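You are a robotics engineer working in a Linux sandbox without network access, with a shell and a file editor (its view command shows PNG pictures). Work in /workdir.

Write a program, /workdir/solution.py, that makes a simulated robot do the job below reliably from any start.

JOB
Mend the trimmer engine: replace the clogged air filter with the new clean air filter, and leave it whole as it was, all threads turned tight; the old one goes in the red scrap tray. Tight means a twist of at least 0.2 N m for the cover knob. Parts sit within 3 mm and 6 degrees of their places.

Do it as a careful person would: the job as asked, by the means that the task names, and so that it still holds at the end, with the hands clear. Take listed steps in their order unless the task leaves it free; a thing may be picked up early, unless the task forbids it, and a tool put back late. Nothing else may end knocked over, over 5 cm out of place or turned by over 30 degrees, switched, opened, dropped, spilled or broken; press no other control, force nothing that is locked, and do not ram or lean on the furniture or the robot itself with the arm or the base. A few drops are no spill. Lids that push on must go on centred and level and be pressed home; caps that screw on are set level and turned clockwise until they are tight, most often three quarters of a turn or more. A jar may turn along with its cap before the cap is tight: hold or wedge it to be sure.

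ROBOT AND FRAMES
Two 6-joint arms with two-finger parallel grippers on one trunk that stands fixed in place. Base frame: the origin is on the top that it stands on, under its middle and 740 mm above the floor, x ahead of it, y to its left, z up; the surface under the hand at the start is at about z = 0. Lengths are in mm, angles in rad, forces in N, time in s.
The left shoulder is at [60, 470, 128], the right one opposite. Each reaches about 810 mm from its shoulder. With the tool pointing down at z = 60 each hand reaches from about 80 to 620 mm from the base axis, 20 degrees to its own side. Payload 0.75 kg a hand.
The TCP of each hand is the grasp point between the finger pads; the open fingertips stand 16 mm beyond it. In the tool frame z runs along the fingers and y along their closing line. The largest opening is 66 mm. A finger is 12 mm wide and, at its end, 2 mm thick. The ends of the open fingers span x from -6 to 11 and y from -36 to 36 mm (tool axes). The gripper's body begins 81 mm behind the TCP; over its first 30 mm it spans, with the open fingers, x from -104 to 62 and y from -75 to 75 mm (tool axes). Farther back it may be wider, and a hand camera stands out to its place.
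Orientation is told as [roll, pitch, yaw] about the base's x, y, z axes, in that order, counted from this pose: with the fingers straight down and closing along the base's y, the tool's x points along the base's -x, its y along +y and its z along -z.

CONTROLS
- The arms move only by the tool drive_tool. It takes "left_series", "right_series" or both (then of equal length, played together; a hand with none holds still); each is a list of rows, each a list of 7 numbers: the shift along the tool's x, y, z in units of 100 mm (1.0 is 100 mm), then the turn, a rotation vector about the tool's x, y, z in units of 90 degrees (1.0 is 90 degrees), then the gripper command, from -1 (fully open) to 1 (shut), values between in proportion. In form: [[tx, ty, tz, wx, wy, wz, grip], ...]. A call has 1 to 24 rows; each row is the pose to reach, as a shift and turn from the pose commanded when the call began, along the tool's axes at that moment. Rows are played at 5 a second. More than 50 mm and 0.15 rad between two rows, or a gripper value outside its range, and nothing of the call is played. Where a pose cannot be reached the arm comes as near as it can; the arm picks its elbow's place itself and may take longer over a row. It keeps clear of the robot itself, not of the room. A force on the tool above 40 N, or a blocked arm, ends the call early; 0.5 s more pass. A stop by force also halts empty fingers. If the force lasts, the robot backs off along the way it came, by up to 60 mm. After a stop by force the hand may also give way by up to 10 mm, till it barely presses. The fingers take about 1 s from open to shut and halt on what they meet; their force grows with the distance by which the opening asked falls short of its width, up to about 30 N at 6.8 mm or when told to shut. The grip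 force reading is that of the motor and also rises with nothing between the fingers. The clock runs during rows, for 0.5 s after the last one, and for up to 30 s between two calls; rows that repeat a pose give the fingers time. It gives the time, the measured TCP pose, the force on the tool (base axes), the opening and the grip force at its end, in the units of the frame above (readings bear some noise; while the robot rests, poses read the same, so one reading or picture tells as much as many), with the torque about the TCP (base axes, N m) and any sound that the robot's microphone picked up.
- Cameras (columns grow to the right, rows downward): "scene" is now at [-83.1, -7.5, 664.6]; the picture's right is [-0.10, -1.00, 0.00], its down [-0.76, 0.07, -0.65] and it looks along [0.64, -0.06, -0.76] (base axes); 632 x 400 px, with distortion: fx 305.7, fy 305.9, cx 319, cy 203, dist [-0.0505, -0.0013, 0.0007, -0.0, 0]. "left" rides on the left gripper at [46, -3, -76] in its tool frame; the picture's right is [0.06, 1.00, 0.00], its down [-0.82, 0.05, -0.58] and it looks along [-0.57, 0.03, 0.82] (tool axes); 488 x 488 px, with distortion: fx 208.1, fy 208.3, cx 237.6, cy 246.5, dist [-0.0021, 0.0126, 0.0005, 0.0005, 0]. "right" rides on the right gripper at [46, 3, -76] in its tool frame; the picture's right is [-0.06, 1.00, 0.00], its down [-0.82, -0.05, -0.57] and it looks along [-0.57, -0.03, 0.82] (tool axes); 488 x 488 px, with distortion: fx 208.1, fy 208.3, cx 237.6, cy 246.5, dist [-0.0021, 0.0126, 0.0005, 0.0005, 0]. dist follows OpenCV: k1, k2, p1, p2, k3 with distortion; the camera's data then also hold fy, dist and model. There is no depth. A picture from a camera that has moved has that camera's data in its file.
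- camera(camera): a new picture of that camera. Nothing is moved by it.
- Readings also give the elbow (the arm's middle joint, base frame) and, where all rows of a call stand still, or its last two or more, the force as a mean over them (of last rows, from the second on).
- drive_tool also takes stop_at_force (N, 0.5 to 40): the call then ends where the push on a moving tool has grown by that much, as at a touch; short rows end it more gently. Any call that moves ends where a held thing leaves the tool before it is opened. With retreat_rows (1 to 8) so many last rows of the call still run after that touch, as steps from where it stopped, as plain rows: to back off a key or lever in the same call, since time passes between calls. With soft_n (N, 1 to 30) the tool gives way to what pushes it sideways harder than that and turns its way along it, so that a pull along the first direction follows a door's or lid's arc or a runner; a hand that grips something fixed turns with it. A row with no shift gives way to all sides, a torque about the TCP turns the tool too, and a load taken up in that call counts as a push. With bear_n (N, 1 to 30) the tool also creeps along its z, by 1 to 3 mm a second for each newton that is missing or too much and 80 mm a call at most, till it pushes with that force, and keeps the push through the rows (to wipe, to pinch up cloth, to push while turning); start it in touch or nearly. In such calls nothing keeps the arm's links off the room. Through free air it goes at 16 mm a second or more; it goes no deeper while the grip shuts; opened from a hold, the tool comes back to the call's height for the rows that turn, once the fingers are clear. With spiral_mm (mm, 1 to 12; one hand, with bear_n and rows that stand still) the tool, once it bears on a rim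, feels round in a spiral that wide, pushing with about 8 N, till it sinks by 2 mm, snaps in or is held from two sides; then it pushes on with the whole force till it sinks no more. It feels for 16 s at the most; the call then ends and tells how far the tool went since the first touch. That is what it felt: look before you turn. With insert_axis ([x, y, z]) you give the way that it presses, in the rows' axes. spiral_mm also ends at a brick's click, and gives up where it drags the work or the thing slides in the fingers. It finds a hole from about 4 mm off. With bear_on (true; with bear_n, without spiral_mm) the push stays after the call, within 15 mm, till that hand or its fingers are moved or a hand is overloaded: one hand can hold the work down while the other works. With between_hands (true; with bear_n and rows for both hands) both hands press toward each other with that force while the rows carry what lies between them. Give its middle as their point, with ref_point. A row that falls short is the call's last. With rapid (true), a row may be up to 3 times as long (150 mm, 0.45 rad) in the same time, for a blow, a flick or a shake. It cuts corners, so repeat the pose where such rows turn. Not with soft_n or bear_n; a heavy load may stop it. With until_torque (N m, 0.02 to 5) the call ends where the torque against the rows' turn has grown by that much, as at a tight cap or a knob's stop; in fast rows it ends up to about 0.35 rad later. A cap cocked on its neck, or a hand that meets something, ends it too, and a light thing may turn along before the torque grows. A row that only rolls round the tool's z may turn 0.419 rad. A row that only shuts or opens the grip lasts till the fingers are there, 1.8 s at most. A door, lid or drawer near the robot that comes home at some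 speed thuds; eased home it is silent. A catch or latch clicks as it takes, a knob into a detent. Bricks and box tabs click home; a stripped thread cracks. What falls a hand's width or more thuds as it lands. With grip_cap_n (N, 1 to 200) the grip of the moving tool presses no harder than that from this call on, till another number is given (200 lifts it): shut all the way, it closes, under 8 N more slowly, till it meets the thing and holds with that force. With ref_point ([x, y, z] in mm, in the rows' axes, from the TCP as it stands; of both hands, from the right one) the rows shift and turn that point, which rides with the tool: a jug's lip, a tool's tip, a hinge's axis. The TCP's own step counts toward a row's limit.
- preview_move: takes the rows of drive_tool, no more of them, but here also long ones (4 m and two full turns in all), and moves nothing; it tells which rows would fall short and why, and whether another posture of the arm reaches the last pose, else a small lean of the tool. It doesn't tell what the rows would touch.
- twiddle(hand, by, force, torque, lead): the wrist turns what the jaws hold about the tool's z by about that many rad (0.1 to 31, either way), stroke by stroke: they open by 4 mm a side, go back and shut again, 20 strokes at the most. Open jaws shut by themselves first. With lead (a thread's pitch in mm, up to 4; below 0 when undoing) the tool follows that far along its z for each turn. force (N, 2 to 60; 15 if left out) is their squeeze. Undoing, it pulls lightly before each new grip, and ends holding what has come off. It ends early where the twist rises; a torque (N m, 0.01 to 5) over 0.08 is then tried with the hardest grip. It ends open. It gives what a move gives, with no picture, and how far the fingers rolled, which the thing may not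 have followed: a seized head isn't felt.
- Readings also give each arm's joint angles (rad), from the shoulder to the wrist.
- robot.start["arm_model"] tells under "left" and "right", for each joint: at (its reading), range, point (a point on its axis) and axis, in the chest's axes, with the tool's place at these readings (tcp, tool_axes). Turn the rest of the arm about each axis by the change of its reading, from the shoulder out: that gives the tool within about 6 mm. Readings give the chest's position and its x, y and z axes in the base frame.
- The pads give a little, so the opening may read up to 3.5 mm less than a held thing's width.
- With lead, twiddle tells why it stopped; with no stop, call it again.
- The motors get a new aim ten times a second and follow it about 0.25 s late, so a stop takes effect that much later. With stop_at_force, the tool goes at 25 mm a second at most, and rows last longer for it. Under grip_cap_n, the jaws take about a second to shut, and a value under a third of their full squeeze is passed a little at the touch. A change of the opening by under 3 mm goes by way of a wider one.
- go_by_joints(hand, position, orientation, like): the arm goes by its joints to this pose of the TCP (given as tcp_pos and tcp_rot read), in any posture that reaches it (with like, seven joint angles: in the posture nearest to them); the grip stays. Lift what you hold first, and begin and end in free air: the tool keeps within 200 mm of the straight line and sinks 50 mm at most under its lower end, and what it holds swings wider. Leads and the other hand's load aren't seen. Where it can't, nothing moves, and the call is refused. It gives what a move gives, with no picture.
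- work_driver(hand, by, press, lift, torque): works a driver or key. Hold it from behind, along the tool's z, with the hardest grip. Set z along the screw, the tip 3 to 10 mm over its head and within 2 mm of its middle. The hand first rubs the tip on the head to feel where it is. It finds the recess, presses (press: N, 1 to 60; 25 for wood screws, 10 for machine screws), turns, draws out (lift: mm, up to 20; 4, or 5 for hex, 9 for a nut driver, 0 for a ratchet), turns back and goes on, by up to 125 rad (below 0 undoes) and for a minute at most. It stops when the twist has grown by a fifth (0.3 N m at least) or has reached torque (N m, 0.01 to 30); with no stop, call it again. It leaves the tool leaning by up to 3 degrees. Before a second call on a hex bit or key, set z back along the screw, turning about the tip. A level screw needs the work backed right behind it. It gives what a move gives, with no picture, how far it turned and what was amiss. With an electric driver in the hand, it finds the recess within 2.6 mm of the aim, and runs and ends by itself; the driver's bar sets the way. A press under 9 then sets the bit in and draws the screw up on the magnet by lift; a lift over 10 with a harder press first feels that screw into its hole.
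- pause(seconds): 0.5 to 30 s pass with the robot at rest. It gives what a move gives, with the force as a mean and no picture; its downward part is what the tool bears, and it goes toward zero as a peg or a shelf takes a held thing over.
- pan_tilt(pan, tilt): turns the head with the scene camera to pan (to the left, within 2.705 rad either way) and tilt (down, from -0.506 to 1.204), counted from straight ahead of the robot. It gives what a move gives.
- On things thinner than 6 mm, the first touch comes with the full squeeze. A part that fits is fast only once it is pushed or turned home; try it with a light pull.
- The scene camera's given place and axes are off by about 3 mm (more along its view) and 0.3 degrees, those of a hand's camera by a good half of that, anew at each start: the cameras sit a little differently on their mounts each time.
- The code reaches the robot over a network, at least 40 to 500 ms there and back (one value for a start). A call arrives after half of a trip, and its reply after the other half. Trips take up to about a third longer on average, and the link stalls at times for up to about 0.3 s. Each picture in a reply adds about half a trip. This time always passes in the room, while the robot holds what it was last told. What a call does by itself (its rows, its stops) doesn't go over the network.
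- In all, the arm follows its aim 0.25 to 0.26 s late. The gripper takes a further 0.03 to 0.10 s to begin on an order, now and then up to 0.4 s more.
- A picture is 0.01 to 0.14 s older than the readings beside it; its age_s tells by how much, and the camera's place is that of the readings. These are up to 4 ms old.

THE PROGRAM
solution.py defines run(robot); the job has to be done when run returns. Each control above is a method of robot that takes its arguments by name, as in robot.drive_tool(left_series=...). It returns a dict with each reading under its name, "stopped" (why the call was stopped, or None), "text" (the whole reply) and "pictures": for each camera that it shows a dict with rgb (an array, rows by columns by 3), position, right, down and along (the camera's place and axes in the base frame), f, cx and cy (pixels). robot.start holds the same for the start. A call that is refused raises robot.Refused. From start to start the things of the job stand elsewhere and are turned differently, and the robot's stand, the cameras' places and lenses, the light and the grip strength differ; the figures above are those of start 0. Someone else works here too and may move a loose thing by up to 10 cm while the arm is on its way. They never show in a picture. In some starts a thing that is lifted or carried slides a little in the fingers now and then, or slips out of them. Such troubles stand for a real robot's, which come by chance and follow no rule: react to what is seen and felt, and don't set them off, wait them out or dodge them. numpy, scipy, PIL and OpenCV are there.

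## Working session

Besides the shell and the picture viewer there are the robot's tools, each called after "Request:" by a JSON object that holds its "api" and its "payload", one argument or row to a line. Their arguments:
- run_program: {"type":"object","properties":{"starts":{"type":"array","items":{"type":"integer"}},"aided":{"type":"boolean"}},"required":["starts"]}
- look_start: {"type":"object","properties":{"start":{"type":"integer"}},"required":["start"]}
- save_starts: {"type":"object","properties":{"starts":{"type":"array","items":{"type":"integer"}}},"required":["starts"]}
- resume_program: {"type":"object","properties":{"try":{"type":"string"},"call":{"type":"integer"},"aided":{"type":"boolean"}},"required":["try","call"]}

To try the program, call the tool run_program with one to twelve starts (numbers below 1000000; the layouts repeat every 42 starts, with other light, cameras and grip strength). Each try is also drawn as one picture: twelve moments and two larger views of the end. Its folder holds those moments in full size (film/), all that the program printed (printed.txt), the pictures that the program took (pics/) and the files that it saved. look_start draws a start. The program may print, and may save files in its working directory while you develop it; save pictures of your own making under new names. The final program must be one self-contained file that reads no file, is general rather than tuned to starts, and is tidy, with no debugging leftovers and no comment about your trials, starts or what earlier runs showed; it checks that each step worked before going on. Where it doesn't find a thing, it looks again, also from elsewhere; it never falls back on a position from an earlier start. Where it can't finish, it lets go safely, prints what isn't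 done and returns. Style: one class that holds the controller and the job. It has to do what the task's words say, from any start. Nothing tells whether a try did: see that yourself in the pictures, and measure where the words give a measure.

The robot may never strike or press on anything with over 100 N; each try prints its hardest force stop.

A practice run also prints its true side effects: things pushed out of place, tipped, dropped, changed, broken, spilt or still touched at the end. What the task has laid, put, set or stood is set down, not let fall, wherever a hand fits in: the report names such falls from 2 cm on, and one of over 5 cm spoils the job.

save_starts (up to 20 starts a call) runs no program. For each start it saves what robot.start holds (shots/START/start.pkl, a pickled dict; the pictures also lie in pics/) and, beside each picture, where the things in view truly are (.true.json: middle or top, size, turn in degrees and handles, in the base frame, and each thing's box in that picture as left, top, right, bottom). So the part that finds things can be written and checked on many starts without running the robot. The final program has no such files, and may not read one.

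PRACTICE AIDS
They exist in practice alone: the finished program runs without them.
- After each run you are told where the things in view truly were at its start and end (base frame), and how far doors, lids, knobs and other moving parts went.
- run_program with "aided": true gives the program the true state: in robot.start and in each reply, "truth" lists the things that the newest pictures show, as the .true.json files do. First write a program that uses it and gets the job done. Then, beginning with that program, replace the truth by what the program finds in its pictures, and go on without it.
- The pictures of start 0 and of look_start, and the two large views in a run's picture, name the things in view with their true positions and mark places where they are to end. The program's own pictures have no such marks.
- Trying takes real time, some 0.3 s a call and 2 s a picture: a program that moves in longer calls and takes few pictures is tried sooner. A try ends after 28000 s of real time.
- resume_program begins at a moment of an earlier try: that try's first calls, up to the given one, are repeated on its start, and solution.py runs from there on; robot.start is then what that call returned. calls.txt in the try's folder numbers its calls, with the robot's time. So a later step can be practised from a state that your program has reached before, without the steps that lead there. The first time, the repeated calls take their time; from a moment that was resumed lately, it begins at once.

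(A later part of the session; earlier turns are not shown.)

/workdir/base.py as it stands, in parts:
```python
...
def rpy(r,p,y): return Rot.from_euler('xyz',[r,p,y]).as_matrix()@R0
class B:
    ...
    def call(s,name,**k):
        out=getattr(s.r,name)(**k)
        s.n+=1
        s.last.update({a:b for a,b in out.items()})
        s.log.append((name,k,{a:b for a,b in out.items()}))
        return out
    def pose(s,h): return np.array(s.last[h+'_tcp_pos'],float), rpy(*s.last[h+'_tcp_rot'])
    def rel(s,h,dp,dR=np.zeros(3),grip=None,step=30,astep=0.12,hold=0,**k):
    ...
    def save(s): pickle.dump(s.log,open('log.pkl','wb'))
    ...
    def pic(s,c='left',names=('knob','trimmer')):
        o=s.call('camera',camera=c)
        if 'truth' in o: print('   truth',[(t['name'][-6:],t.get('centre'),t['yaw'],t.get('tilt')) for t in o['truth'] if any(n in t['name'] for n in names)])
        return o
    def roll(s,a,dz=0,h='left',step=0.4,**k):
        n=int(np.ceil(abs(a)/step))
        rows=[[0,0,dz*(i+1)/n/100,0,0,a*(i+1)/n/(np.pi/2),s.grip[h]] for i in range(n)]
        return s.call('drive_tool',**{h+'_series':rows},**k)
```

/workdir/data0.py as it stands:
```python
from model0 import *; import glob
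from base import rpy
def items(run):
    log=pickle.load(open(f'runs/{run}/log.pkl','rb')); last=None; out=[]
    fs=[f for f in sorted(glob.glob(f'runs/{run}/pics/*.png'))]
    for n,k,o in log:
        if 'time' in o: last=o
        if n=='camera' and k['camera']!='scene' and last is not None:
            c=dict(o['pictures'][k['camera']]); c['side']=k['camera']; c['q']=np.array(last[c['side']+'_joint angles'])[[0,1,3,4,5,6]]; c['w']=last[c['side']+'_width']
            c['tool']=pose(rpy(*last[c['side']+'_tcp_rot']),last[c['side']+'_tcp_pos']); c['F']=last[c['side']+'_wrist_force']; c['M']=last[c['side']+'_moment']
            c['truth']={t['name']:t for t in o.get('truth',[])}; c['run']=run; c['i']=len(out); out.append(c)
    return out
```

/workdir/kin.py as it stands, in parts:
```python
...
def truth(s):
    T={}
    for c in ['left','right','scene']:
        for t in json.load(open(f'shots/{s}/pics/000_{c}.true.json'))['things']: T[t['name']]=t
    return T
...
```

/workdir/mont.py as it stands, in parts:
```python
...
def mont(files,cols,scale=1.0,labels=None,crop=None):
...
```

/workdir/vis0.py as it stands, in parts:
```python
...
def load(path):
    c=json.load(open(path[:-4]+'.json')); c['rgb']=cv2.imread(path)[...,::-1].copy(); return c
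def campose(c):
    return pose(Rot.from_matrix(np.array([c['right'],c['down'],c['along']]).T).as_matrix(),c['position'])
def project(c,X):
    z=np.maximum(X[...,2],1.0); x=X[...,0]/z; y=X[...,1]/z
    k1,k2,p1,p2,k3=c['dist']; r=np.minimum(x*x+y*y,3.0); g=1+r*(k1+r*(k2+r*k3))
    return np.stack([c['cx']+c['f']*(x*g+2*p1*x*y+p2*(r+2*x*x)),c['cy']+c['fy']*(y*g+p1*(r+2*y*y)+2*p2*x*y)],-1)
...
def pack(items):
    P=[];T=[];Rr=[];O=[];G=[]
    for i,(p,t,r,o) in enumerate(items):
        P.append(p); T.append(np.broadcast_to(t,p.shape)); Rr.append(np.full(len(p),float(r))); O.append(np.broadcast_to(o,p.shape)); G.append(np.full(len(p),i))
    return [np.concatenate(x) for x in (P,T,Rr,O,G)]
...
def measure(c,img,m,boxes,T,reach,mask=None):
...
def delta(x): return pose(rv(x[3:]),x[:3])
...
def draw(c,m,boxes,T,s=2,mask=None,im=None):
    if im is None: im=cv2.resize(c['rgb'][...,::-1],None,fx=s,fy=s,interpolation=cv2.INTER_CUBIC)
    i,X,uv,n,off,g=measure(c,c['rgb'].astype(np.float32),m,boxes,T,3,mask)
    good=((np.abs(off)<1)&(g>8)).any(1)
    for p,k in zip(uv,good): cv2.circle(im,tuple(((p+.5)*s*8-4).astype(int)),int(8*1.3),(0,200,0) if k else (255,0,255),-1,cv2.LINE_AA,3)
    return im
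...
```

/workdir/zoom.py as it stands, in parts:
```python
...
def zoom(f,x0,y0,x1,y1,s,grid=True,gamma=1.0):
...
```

View /workdir/v/a.png

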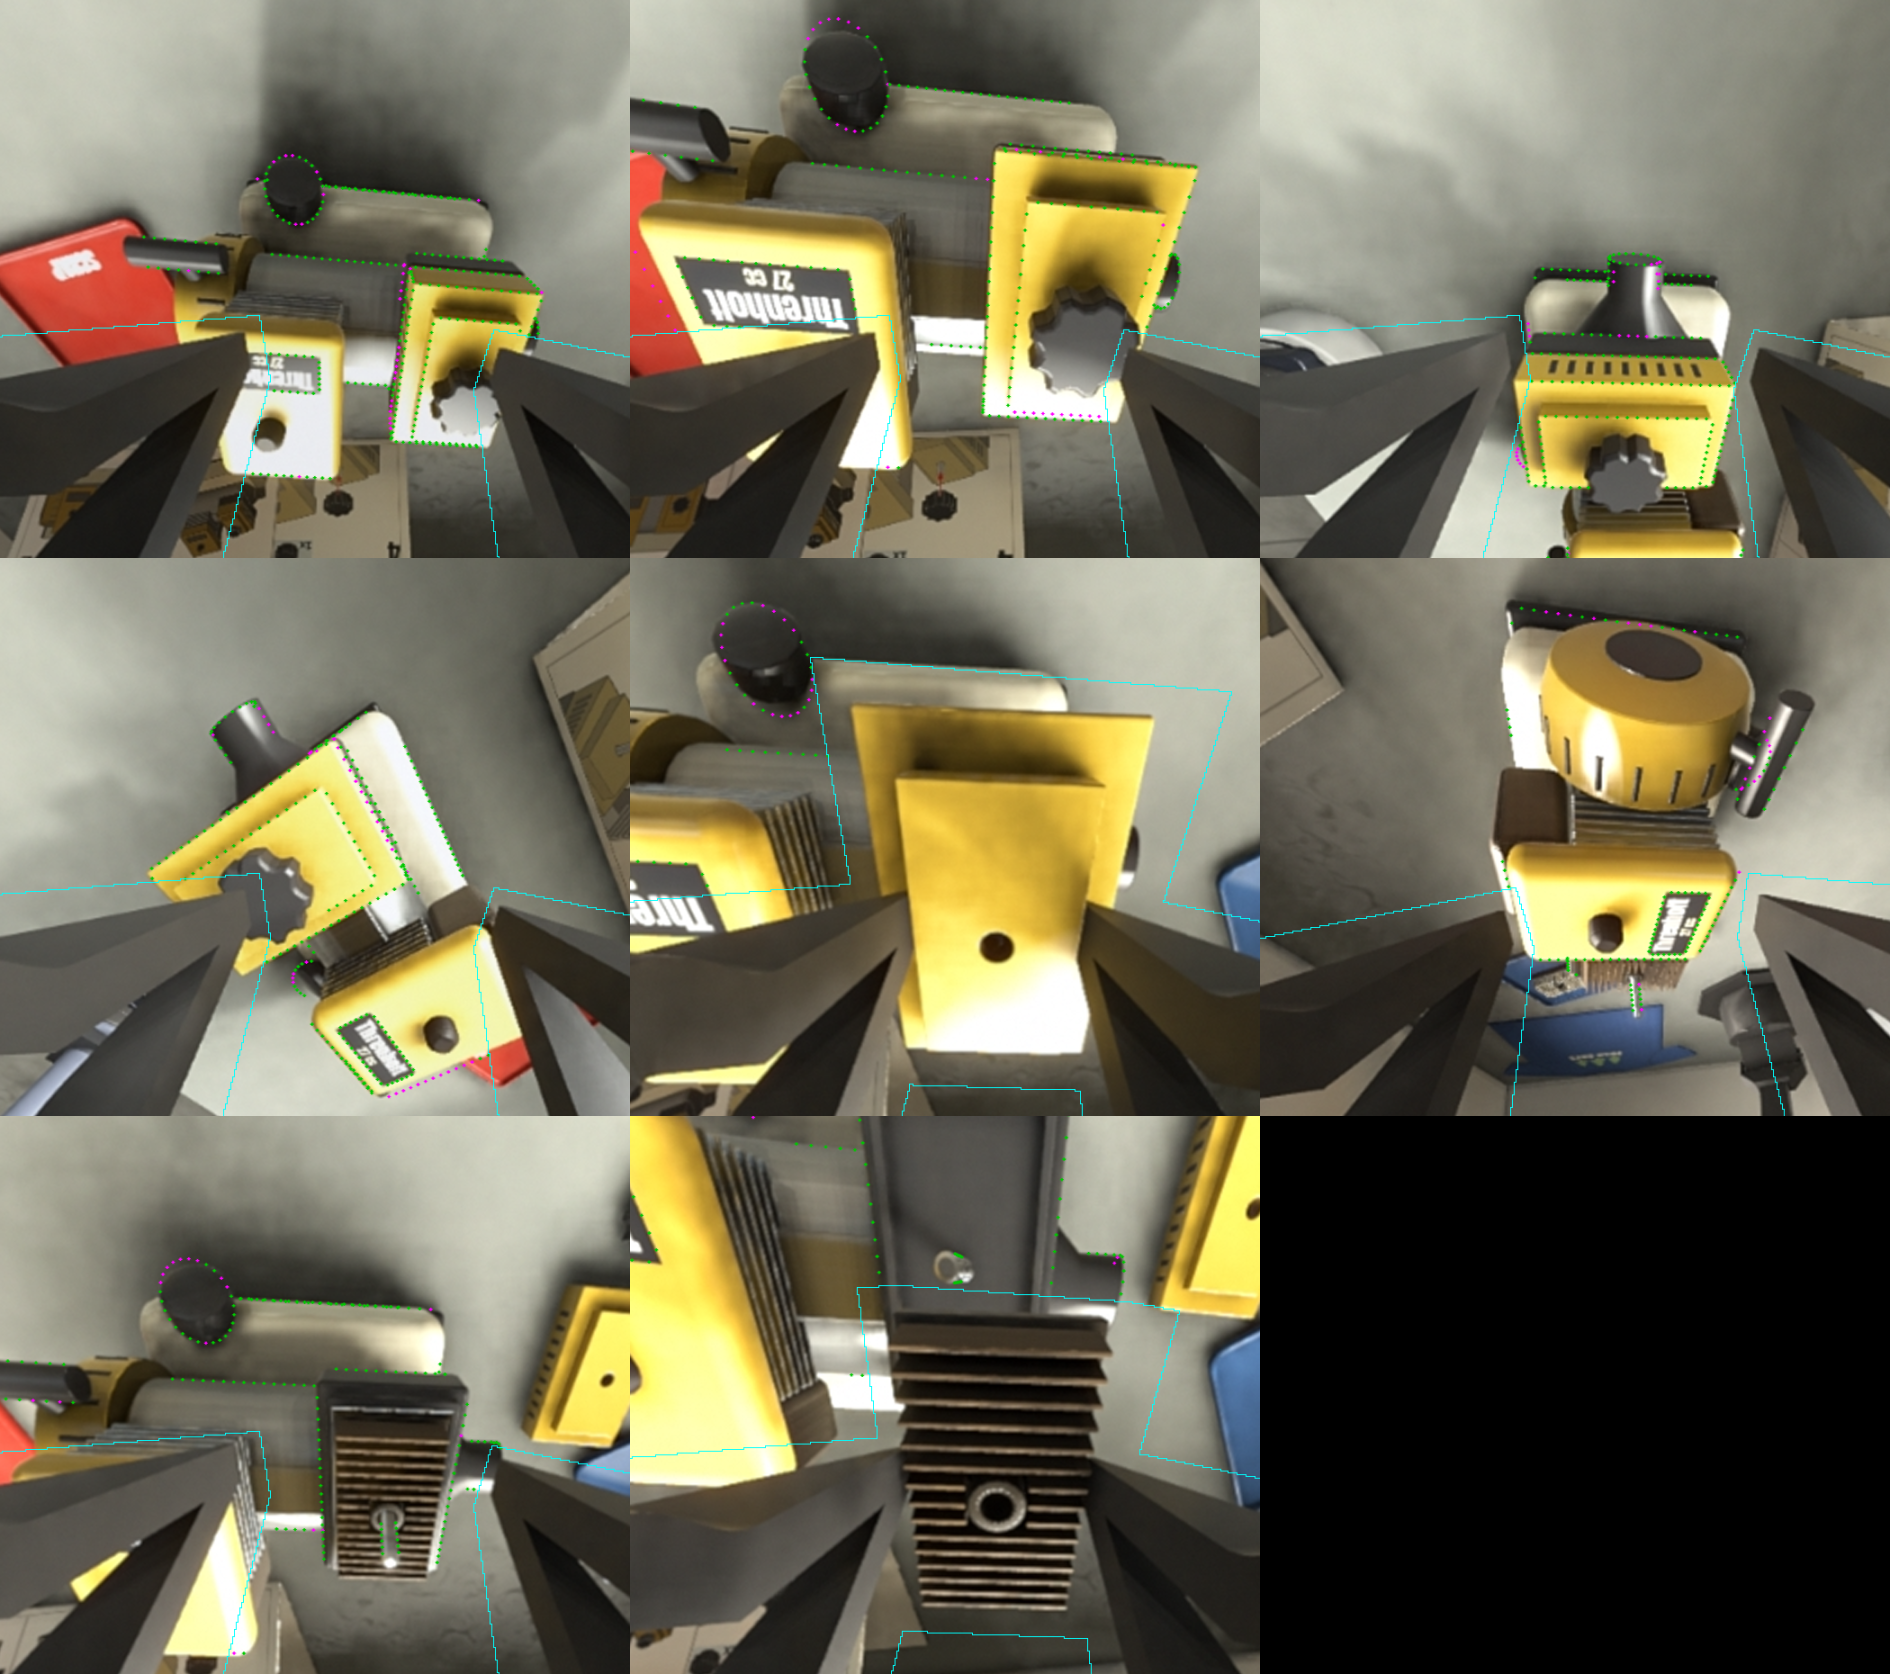

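```bash
cd /workdir; python3 - <<'E'
from kin import *
S=set()
for s in range(42):
    for n,t in truth(s).items(): S.add((n,tuple(t['size'])))
print(sorted(S))
E
cat > exp4.py <<'E'
def run(robot):
    b=B(robot)
    T={t['name']:t for t in robot.start['truth']}
    K=np.array(T['cover knob']['centre']); K[2]=0; yaw=np.radians(T['cover knob']['yaw']+90)
    rng=np.random.default_rng(1)
    def go(p,R,h='left'):
        for i in range(3):
            p0,Rn=b.pose(h); w=Rot.from_matrix(R@Rn.T).as_rotvec(); k=min(1,2.6/max(np.linalg.norm(w),1e-6))
            b.rel(h,(p-p0)*k,w*k,astep=0.14)
            if k==1: break
    try:
        b.go('right',[200,-450,325],rpy(0,0,0))
        b.go('left',[250,400,325],rpy(0,0,0))
        b.call('pan_tilt',pan=0,tilt=1.0); b.pic('scene',())
        go(K+[0,30,270],rpy(0,0,yaw)); b.pic()
        for d in ([0,0,-25],[0,0,25],[15,10,0],[-15,-10,0],[-15,-10,0],[15,10,0],[0,0,-25],[-10,15,0],[10,-15,0],[3,2,0],[-3,-2,0],[-3,-2,0],[3,2,0]):
            b.rel('left',d); b.pic()
        for d in ([.1,0,0],[-.1,0,0],[-.1,0,0],[.1,0,0],[0,.1,0],[0,-.1,0],[0,-.1,0],[0,.1,0]):
            b.rel('left',[0,0,0],d); b.pic()
        for a in (0.8,0.8,0.8,-0.8,-1.6,-0.8,-0.8,1.6):
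            b.roll(a); b.pic()
        for az,r,z,tilt in ((1.57,120,260,0),(1.57,200,200,0),(1.57,230,120,0),(1.57,200,80,0),(2.2,220,100,0),(2.4,200,250,0),(1.0,220,250,0),(1.0,230,110,0),(1.57,300,120,0),(1.57,200,320,.4),(1.57,200,200,.3),(1.57,100,260,0)):
            a=az+yaw; d=np.array([np.cos(a),np.sin(a),0]); R=rpy(0,-tilt,a-np.pi)
            p=K+d*r+[0,0,z]
            if z>240: b.rel('left',[0,0,max(0,250-b.pose('left')[0][2])])
            go(p,R); b.pic()
    finally:
        b.save()
E
cat base.py exp4.py | sed 's/if .truth. in o: print.*$/pass/' > solution.py
```

```text
Traceback (most recent call last):
  File "<stdin>", line 4, in <module>
KeyError: 'size'
```

Request:
{"api": "run_program", "payload": {
  "starts": [10,20,28,39],
  "aided": true
}}

```text
start 10: the program ran to its end; ended at 80 s after 93 calls; force stops 0; side effects: none; picture: runs/012_start10/film.png
truly, at the start (base frame, mm): trimmer engine middle [238.0, 57.0, 99.0], turned -94.0 degrees; clean air filter middle [288.0, 294.0, 15.0], turned -151.0 degrees; filter cover middle [244.0, 109.0, 157.0], turned -94.0 degrees; cover knob middle [244.0, 109.0, 186.0], turned -94.0 degrees; scrap tray top [269.0, -266.0, 4.0], turned -74.0 degrees; blue spares tray middle [299.0, 316.0, 6.0], turned -56.0 degrees; red scrap tray middle [269.0, -266.0, 6.0], turned -74.0 degrees; engine leaflet middle [541.0, -248.0, 133.0], turned -89.0 degrees
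truly, at the end (base frame, mm): trimmer engine middle [238.0, 57.0, 99.0], turned -94.0 degrees; clean air filter middle [288.0, 294.0, 15.0], turned -151.0 degrees; filter cover middle [244.0, 109.0, 157.0], turned -94.0 degrees; cover knob middle [244.0, 109.0, 186.0], turned -94.0 degrees; scrap tray top [269.0, -266.0, 4.0], turned -74.0 degrees; blue spares tray middle [299.0, 316.0, 6.0], turned -56.0 degrees; red scrap tray middle [269.0, -266.0, 6.0], turned -74.0 degrees
 go right [ 200 -450  325] err [ 2.2 -1.2  1.4] [-0.11 -0.29 -0.  ] F [5.2, 0.0, 5.3] None t 1.6
 go left [250 400 325] err [0.7 0.7 0.2] [-0.29 -0.17  0.29] F [4.2, -1.2, 3.9] None t 3.9

start 20: the program ran to its end; ended at 82 s after 93 calls; force stops 0; side effects: none; picture: runs/012_start20/film.png
truly, at the start (base frame, mm): trimmer engine middle [213.0, 52.0, 99.0], turned -105.0 degrees; clean air filter middle [293.0, 329.0, 15.0], turned 40.0 degrees; filter cover middle [229.0, 103.0, 157.0], turned -105.0 degrees; cover knob middle [229.0, 103.0, 186.0], turned -105.0 degrees; scrap tray top [271.0, -208.0, 4.0], turned -103.0 degrees; blue spares tray middle [312.0, 339.0, 6.0], turned -77.0 degrees; engine leaflet middle [537.0, -272.0, 133.0], turned -95.0 degrees; red scrap tray middle [271.0, -208.0, 6.0], turned -103.0 degrees
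truly, at the end (base frame, mm): trimmer engine middle [213.0, 52.0, 99.0], turned -105.0 degrees; clean air filter middle [293.0, 329.0, 15.0], turned 40.0 degrees; filter cover middle [229.0, 103.0, 157.0], turned -105.0 degrees; cover knob middle [229.0, 103.0, 186.0], turned -105.0 degrees; scrap tray top [271.0, -208.0, 4.0], turned -103.0 degrees; blue spares tray middle [312.0, 339.0, 6.0], turned -77.0 degrees; red scrap tray middle [271.0, -208.0, 6.0], turned -103.0 degrees; engine leaflet middle [537.0, -272.0, 133.0], turned -95.0 degrees
 go right [ 200 -450  325] err [ 2.1 -0.3  1.1] [-0.   -0.29 -0.11] F [3.6, 0.7, 4.1] None t 1.4
 go left [250 400 325] err [ 2.  -1.6  0.3] [ 0.    0.   -0.06] F [5.5, -2.6, 4.1] None t 3.2

start 28: the program ran to its end; ended at 78 s after 93 calls; force stops 0; side effects: none; picture: runs/012_start28/film.png
truly, at the start (base frame, mm): trimmer engine middle [236.0, 81.0, 99.0], turned -85.0 degrees; clean air filter middle [347.0, 336.0, 15.0], turned -71.0 degrees; filter cover middle [233.0, 134.0, 157.0], turned -85.0 degrees; cover knob middle [233.0, 134.0, 186.0], turned -85.0 degrees; scrap tray top [206.0, -181.0, 4.0], turned -86.0 degrees; blue spares tray middle [347.0, 336.0, 6.0], turned -71.0 degrees; engine leaflet middle [529.0, -224.0, 133.0], turned -91.0 degrees; red scrap tray middle [206.0, -181.0, 6.0], turned -86.0 degrees
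truly, at the end (base frame, mm): trimmer engine middle [236.0, 81.0, 99.0], turned -85.0 degrees; clean air filter middle [347.0, 336.0, 15.0], turned -71.0 degrees; filter cover middle [233.0, 134.0, 157.0], turned -85.0 degrees; cover knob middle [233.0, 134.0, 186.0], turned -85.0 degrees; scrap tray top [206.0, -181.0, 4.0], turned -86.0 degrees; blue spares tray middle [347.0, 336.0, 6.0], turned -71.0 degrees; red scrap tray middle [206.0, -181.0, 6.0], turned -86.0 degrees
 go right [ 200 -450  325] err [ 1.8 -0.6  1.7] [ 0.11 -0.52  0.  ] F [4.0, -0.8, 4.6] None t 1.4
 go left [250 400 325] err [2.3 0.1 0.6] [-0.   -0.29 -0.11] F [5.3, -2.6, 4.3] None t 2.9

start 39: the program ran to its end; ended at 75 s after 93 calls; force stops 0; side effects: none; picture: runs/012_start39/film.png
truly, at the start (base frame, mm): trimmer engine middle [235.0, 9.0, 99.0], turned -76.0 degrees; clean air filter middle [380.0, 349.0, 15.0], turned -177.0 degrees; filter cover middle [224.0, 61.0, 157.0], turned -76.0 degrees; cover knob middle [224.0, 61.0, 186.0], turned -76.0 degrees; scrap tray top [243.0, -252.0, 4.0], turned -87.0 degrees; blue spares tray middle [352.0, 338.0, 6.0], turned -106.0 degrees; red scrap tray middle [243.0, -252.0, 6.0], turned -87.0 degrees; engine leaflet middle [553.0, -243.0, 133.0], turned -91.0 degrees
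truly, at the end (base frame, mm): trimmer engine middle [235.0, 9.0, 99.0], turned -76.0 degrees; clean air filter middle [380.0, 349.0, 15.0], turned -177.0 degrees; filter cover middle [224.0, 61.0, 157.0], turned -76.0 degrees; cover knob middle [224.0, 61.0, 186.0], turned -76.0 degrees; scrap tray top [243.0, -252.0, 4.0], turned -87.0 degrees; blue spares tray middle [352.0, 338.0, 6.0], turned -106.0 degrees; red scrap tray middle [243.0, -252.0, 6.0], turned -87.0 degrees
 go right [ 200 -450  325] err [ 0.5 -2.2 -0.4] [ 0.69 -0.29 -0.06] F [3.7, 0.3, 4.2] None t 3.2
 go left [250 400 325] err [ 2.6 -0.3 -0.5] [-0.52 -0.    0.11] F [5.5, -1.3, 4.8] None t 5.3
```

```bash
cd /workdir; python3 - <<'E'
from data0 import *; from zoom import zoom; from mont import mont
for side in('left','right'):
    Ms=[]
    for s in range(44):
        d=pickle.load(open(f'shots/{s}/start.pkl','rb')); Ms.append(inv(pose(rpy(*d[side+'_tcp_rot']),d[side+'_tcp_pos']))@campose(d['pictures'][side]))
    print(side,np.mean(Ms,0).round(4)[:3].T.tolist(),np.std(Ms,0).round(3)[:3,3], Rot.from_matrix(np.mean(Ms,0)[:3,:3]).as_rotvec())
print([ (s,pickle.load(open(f'shots/{s}/start.pkl','rb'))['pictures']['left']['dist'].tolist()) for s in (1,2)])
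a=np.mean([cv2.imread(f'shots/{s}/pics/000_left.png') for s in range(44)],0).astype(np.uint8)
cv2.imwrite('v/a.png',mont([zoom('shots/31/pics/000_left.png',0,170,488,488,2,gamma=.7),zoom('shots/2/pics/000_right.png',0,170,488,488,2,gamma=.7)],2))
E
```

```text
left [[0.0597, 0.9982, -0.0003], [-0.8167, 0.0487, -0.5751], [-0.574, 0.0346, 0.8181], [46.5368, -2.9284, -77.0952]] [0.571 0.541 0.201] [-0.49033719 -0.4614498   1.45971762]
right [[-0.0598, 0.9982, -0.0003], [-0.8167, -0.0491, -0.575], [-0.574, -0.0342, 0.8182], [46.3319, 2.824, -76.1081]] [0.408 0.465 0.147] [-0.46917973 -0.49769325  1.57452676]
[(1, [-0.0021, 0.0126, 0.0005, 0.0005, 0.0]), (2, [-0.0021, 0.0126, 0.0005, 0.0005, 0.0])]
```

View /workdir/v/a.png

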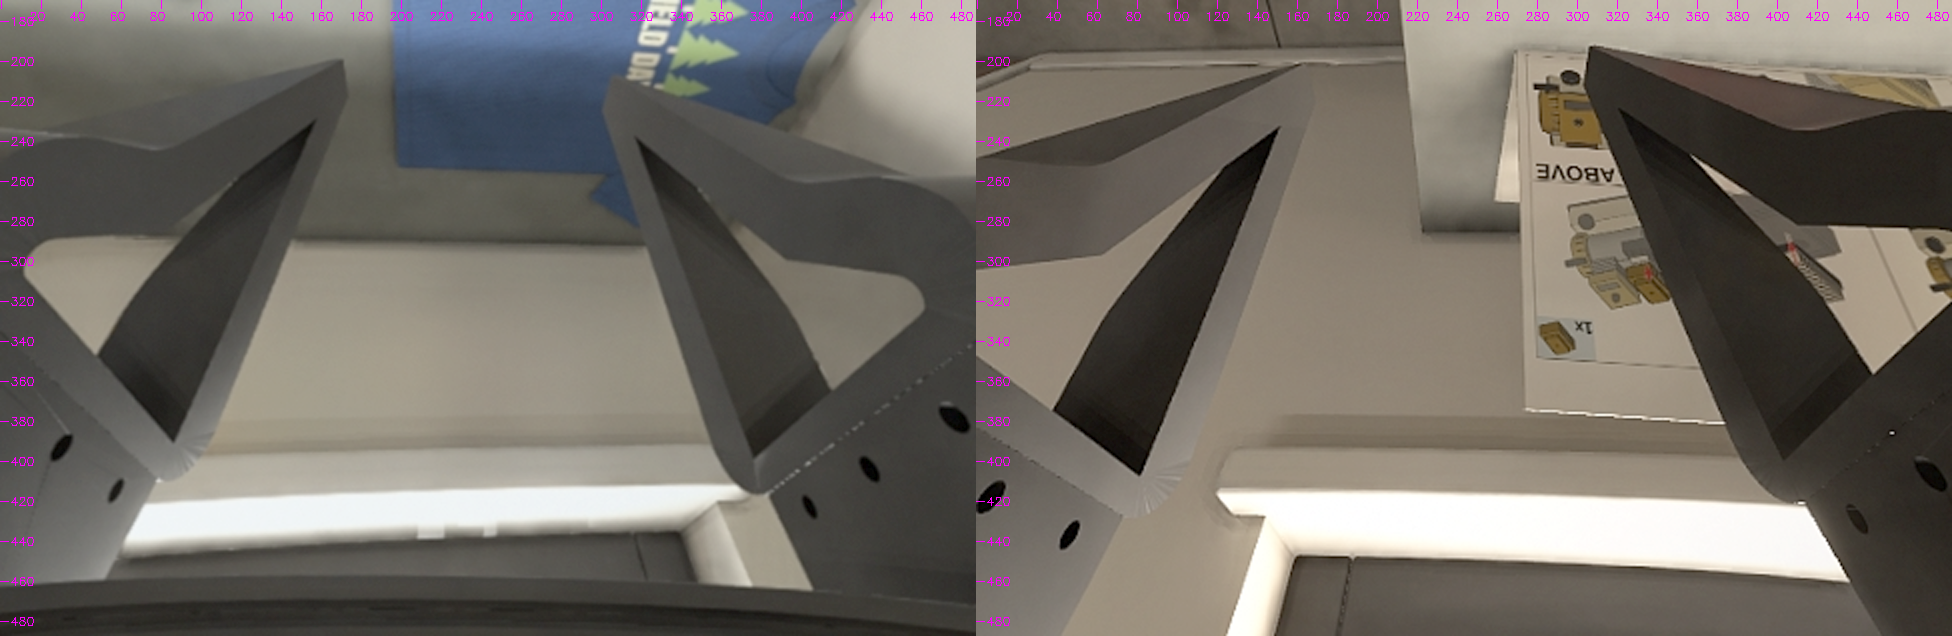

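```bash
cd /workdir; cat > fing.py <<'E'
from data0 import *; from mont import mont
def mount(side):
    s=1 if side=='left' else -1
    return pose(Rot.from_matrix(np.array([[0.0597*s,0.9982,0],[-.8167,.0489*s,-.575],[-.574,.0344*s,.8181]]).T).as_matrix(),(46.4,-2.9*s,-76.5))
V=[]
for s in range(44):
    d=pickle.load(open(f'shots/{s}/start.pkl','rb'))
    for side in('left','right'):
        c=dict(d['pictures'][side]); c['side']=side; c['w']=d[side+'_width']; c['name']=(s,side); V.append(c)
def on(c,p,y,ox=0):
    M=mount(c['side']); d=M[:3,:3]@ray(c,[[(p[0]-ox)/2-.5,170+p[1]/2-.5]])[0]; return (M[:3,3]+d*(y-M[1,3])/d[1]).round(1)
if __name__=='__main__':
  for n,a,b,c_,d in (('tipf',(341,60),(611,75),(1309,64),(1591,45)),('tipb',(347,97),(603,112),(1314,105),(1584,85)),('backend',(210,440),(712,450),(1190,465),(1742,450)),('apex',(315,120),(635,136),(1279,127),(1618,107)),('wback',(174,442),(753,458),(1140,475),(1784,460)),('wfront',(175,232),(787,258),(1102,255),(1800,222)),('crease',(172,150),(792,182),(1105,163),(1800,130))):
    print(n,on(V[62],a,-33),on(V[62],b,33),on(V[5],c_,-33,976),on(V[5],d,33,976))
E
python3 fing.py
```

```text
tipf [  5.5 -33.   18.2] [ 5.2 33.  19.1] [  9.6 -33.   15.6] [ 9.6 33.  17.2]
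tipb [ -4.8 -33.   19.1] [-4.6 33.  17.8] [  0.8 -33.   11.8] [-1.1 33.  18.4]
backend [-15.7 -33.  -53.8] [-17.2  33.  -52.9] [-12.6 -33.  -56.2] [-11.5  33.  -56.3]
apex [  1.6 -33.   -3.5] [ 1.5 33.  -3.2] [  6.5 -33.   -7.8] [ 5.1 33.  -4.4]
wback [ -8.  -33.  -56.8] [ -9.2  33.  -56.6] [ -4.5 -33.  -59.6] [ -4.7  33.  -59.5]
wfront [ 12.2 -33.  -44.9] [ 13.   33.  -45.7] [ 17.1 -33.  -48.8] [ 17.5  33.  -48.8]
crease [ 20.  -33.  -40.8] [ 20.   33.  -41.1] [ 23.9 -33.  -43.1] [ 24.6  33.  -44.4]
```

```bash
cd /workdir; cat > fing2.py <<'E'
from fing import *
P0=dict(ax=7.5,az=17.5,bx=-2.5,bz=17.5,cx=-14,px=3.5,pz=-4.7,qx=-6.6,rx=15,sx=22,tx=16,tz=-10,ty=30)
def fm(p,w):
    it=[]
    for s in(1,-1):
        y=s*w/2; A=np.array([p['ax'],y,p['az']]); B=np.array([p['bx'],y,p['bz']]); Pp=np.array([p['px'],y,p['pz']])
        it+=[ln(A+(B-A)*.1,A+(B-A)*.9,5),ln(B,(p['cx'],y,-55),22),ln(Pp,(p['qx'],y,-58),16),ln(Pp,(p['rx'],y,-47),16),ln(A,(p['sx'],y,-42),16),ln(A+[0,s*1.5,0],(p['tx'],y+s*p['ty'],p['tz']),16)]
    return pack(it)
rng=np.random.default_rng(0); cov=np.diag([4,4,4,.004,.004,.004])**2
par=dict(P0); keys=list(par)
for rnd in range(3):
  for c in V:
    T0=inv(mount(c['side'])); best=None
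    for k in range(-2,3):
        r=fit(c,fm(par,c['w']),[],T0,cov,T=T0@delta(np.r_[np.array([-.57,0,.82])*k*3,0,0,0]),sig=(4,3,2,1.3,.8))
        if best is None or r[1]>best[1]: best=r
    c['T']=best[0]; c['s']=best[1]
  for sg in (3,2,1.3,1,.8,.7):
    S=np.diag([1/25 if k!='ty' else 1e4 for k in keys]); b=-S@np.array([par[k]-P0[k] for k in keys]); keep=[]
    for c in V:
        m=fm(par,c['w']); T=c['T']; D=mount(c['side'])@T; x=np.r_[D[:3,3],Rot.from_matrix(D[:3,:3]).as_rotvec()]
        i,X,uv,n,off,g=measure(c,c['rgb'].astype(np.float32),m,[],T,int(2*sg+2))
        J=np.stack([np.sum((project(c,app(T@delta(e),X))-uv)*n,1)/e.max() for e in np.diag([.1]*3+[1e-3]*3)],1)
        Jp=np.stack([np.sum((project(c,app(T,fm({**par,k:par[k]+.1},c['w'])[0][i]))-uv)*n,1)/.1 for k in keys],1)
        w0=g**2/(g**2+8**2); w=w0*np.exp(-off**2/(2*sg*sg)); w/=w.sum(1,keepdims=True)+.15; ws=w.sum(1)[:,None]; r=(w*off).sum(1)
        Pi=np.linalg.inv(cov); A=J.T@(J*ws)+Pi; Bm=J.T@(Jp*ws); Ai=np.linalg.inv(A); jr=J.T@r-Pi@x
        S=S+Jp.T@(Jp*ws)-Bm.T@Ai@Bm; b=b+Jp.T@r-Bm.T@Ai@jr; keep.append((Ai,Bm,jr)); c['s']=(w0*np.exp(-off**2/2)).max(1).mean(); c['x']=x
    d=np.linalg.solve(S,b)
    for k,x in zip(keys,d): par[k]+=x
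    for c,(Ai,Bm,jr) in zip(V,keep): c['T']=c['T']@delta(Ai@(jr-Bm@d))
  print({k:round(float(v),2) for k,v in par.items()},np.mean([c['s'] for c in V]).round(3),np.sort([c['s'] for c in V])[:8].round(2))
for side in('left','right'):
    X=np.array([(inv(mount(side))@inv(c['T']))[:3,3] for c in V if c['side']==side]); print(side,'cam-frame offset mean',X.mean(0).round(2),'sd',X.std(0).round(2),'max',np.abs(X).max(0).round(1))
    X=np.array([c['x'] for c in V if c['side']==side]); print(np.degrees(X[:,3:]).mean(0).round(2),np.degrees(X[:,3:]).std(0).round(2))
W=sorted(V,key=lambda c:c['s'])
cv2.imwrite('v/a.png',mont([draw(c,fm(par,c['w']),[],c['T'],2)[340:] for c in (W[0],W[1],W[40],W[-1])],2,.8))
E
time python3 fing2.py
```

```text
{'ax': 8.61, 'az': 15.29, 'bx': -1.59, 'bz': 16.37, 'cx': -13.67, 'px': 4.34, 'pz': -5.99, 'qx': -5.77, 'rx': 15.33, 'sx': 22.28, 'tx': 15.38, 'tz': -8.35, 'ty': 30.0} 0.682 [0.53 0.55 0.57 0.58 0.58 0.6  0.6  0.6 ]
{'ax': 8.59, 'az': 15.24, 'bx': -1.58, 'bz': 16.39, 'cx': -13.67, 'px': 4.34, 'pz': -6.0, 'qx': -5.77, 'rx': 15.33, 'sx': 22.29, 'tx': 14.69, 'tz': -7.35, 'ty': 30.0} 0.683 [0.53 0.55 0.57 0.58 0.58 0.6  0.6  0.6 ]
{'ax': 8.58, 'az': 15.25, 'bx': -1.58, 'bz': 16.39, 'cx': -13.67, 'px': 4.35, 'pz': -5.99, 'qx': -5.77, 'rx': 15.33, 'sx': 22.29, 'tx': 14.35, 'tz': -7.8, 'ty': 30.0} 0.683 [0.53 0.55 0.57 0.58 0.58 0.6  0.6  0.6 ]
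left cam-frame offset mean [0.63 0.08 0.1 ] sd [0.86 0.79 2.23] max [2.5 1.9 5.8]
[-0.19  0.01  0.05] [0.16 0.15 0.08]
right cam-frame offset mean [-0.46 -0.01 -0.04] sd [0.71 0.94 1.58] max [1.8 2.8 3.6]
[ 0.33 -0.01 -0.05] [0.12 0.14 0.14]
real	0m25.922s
user	0m25.560s
sys	0m0.141s
```

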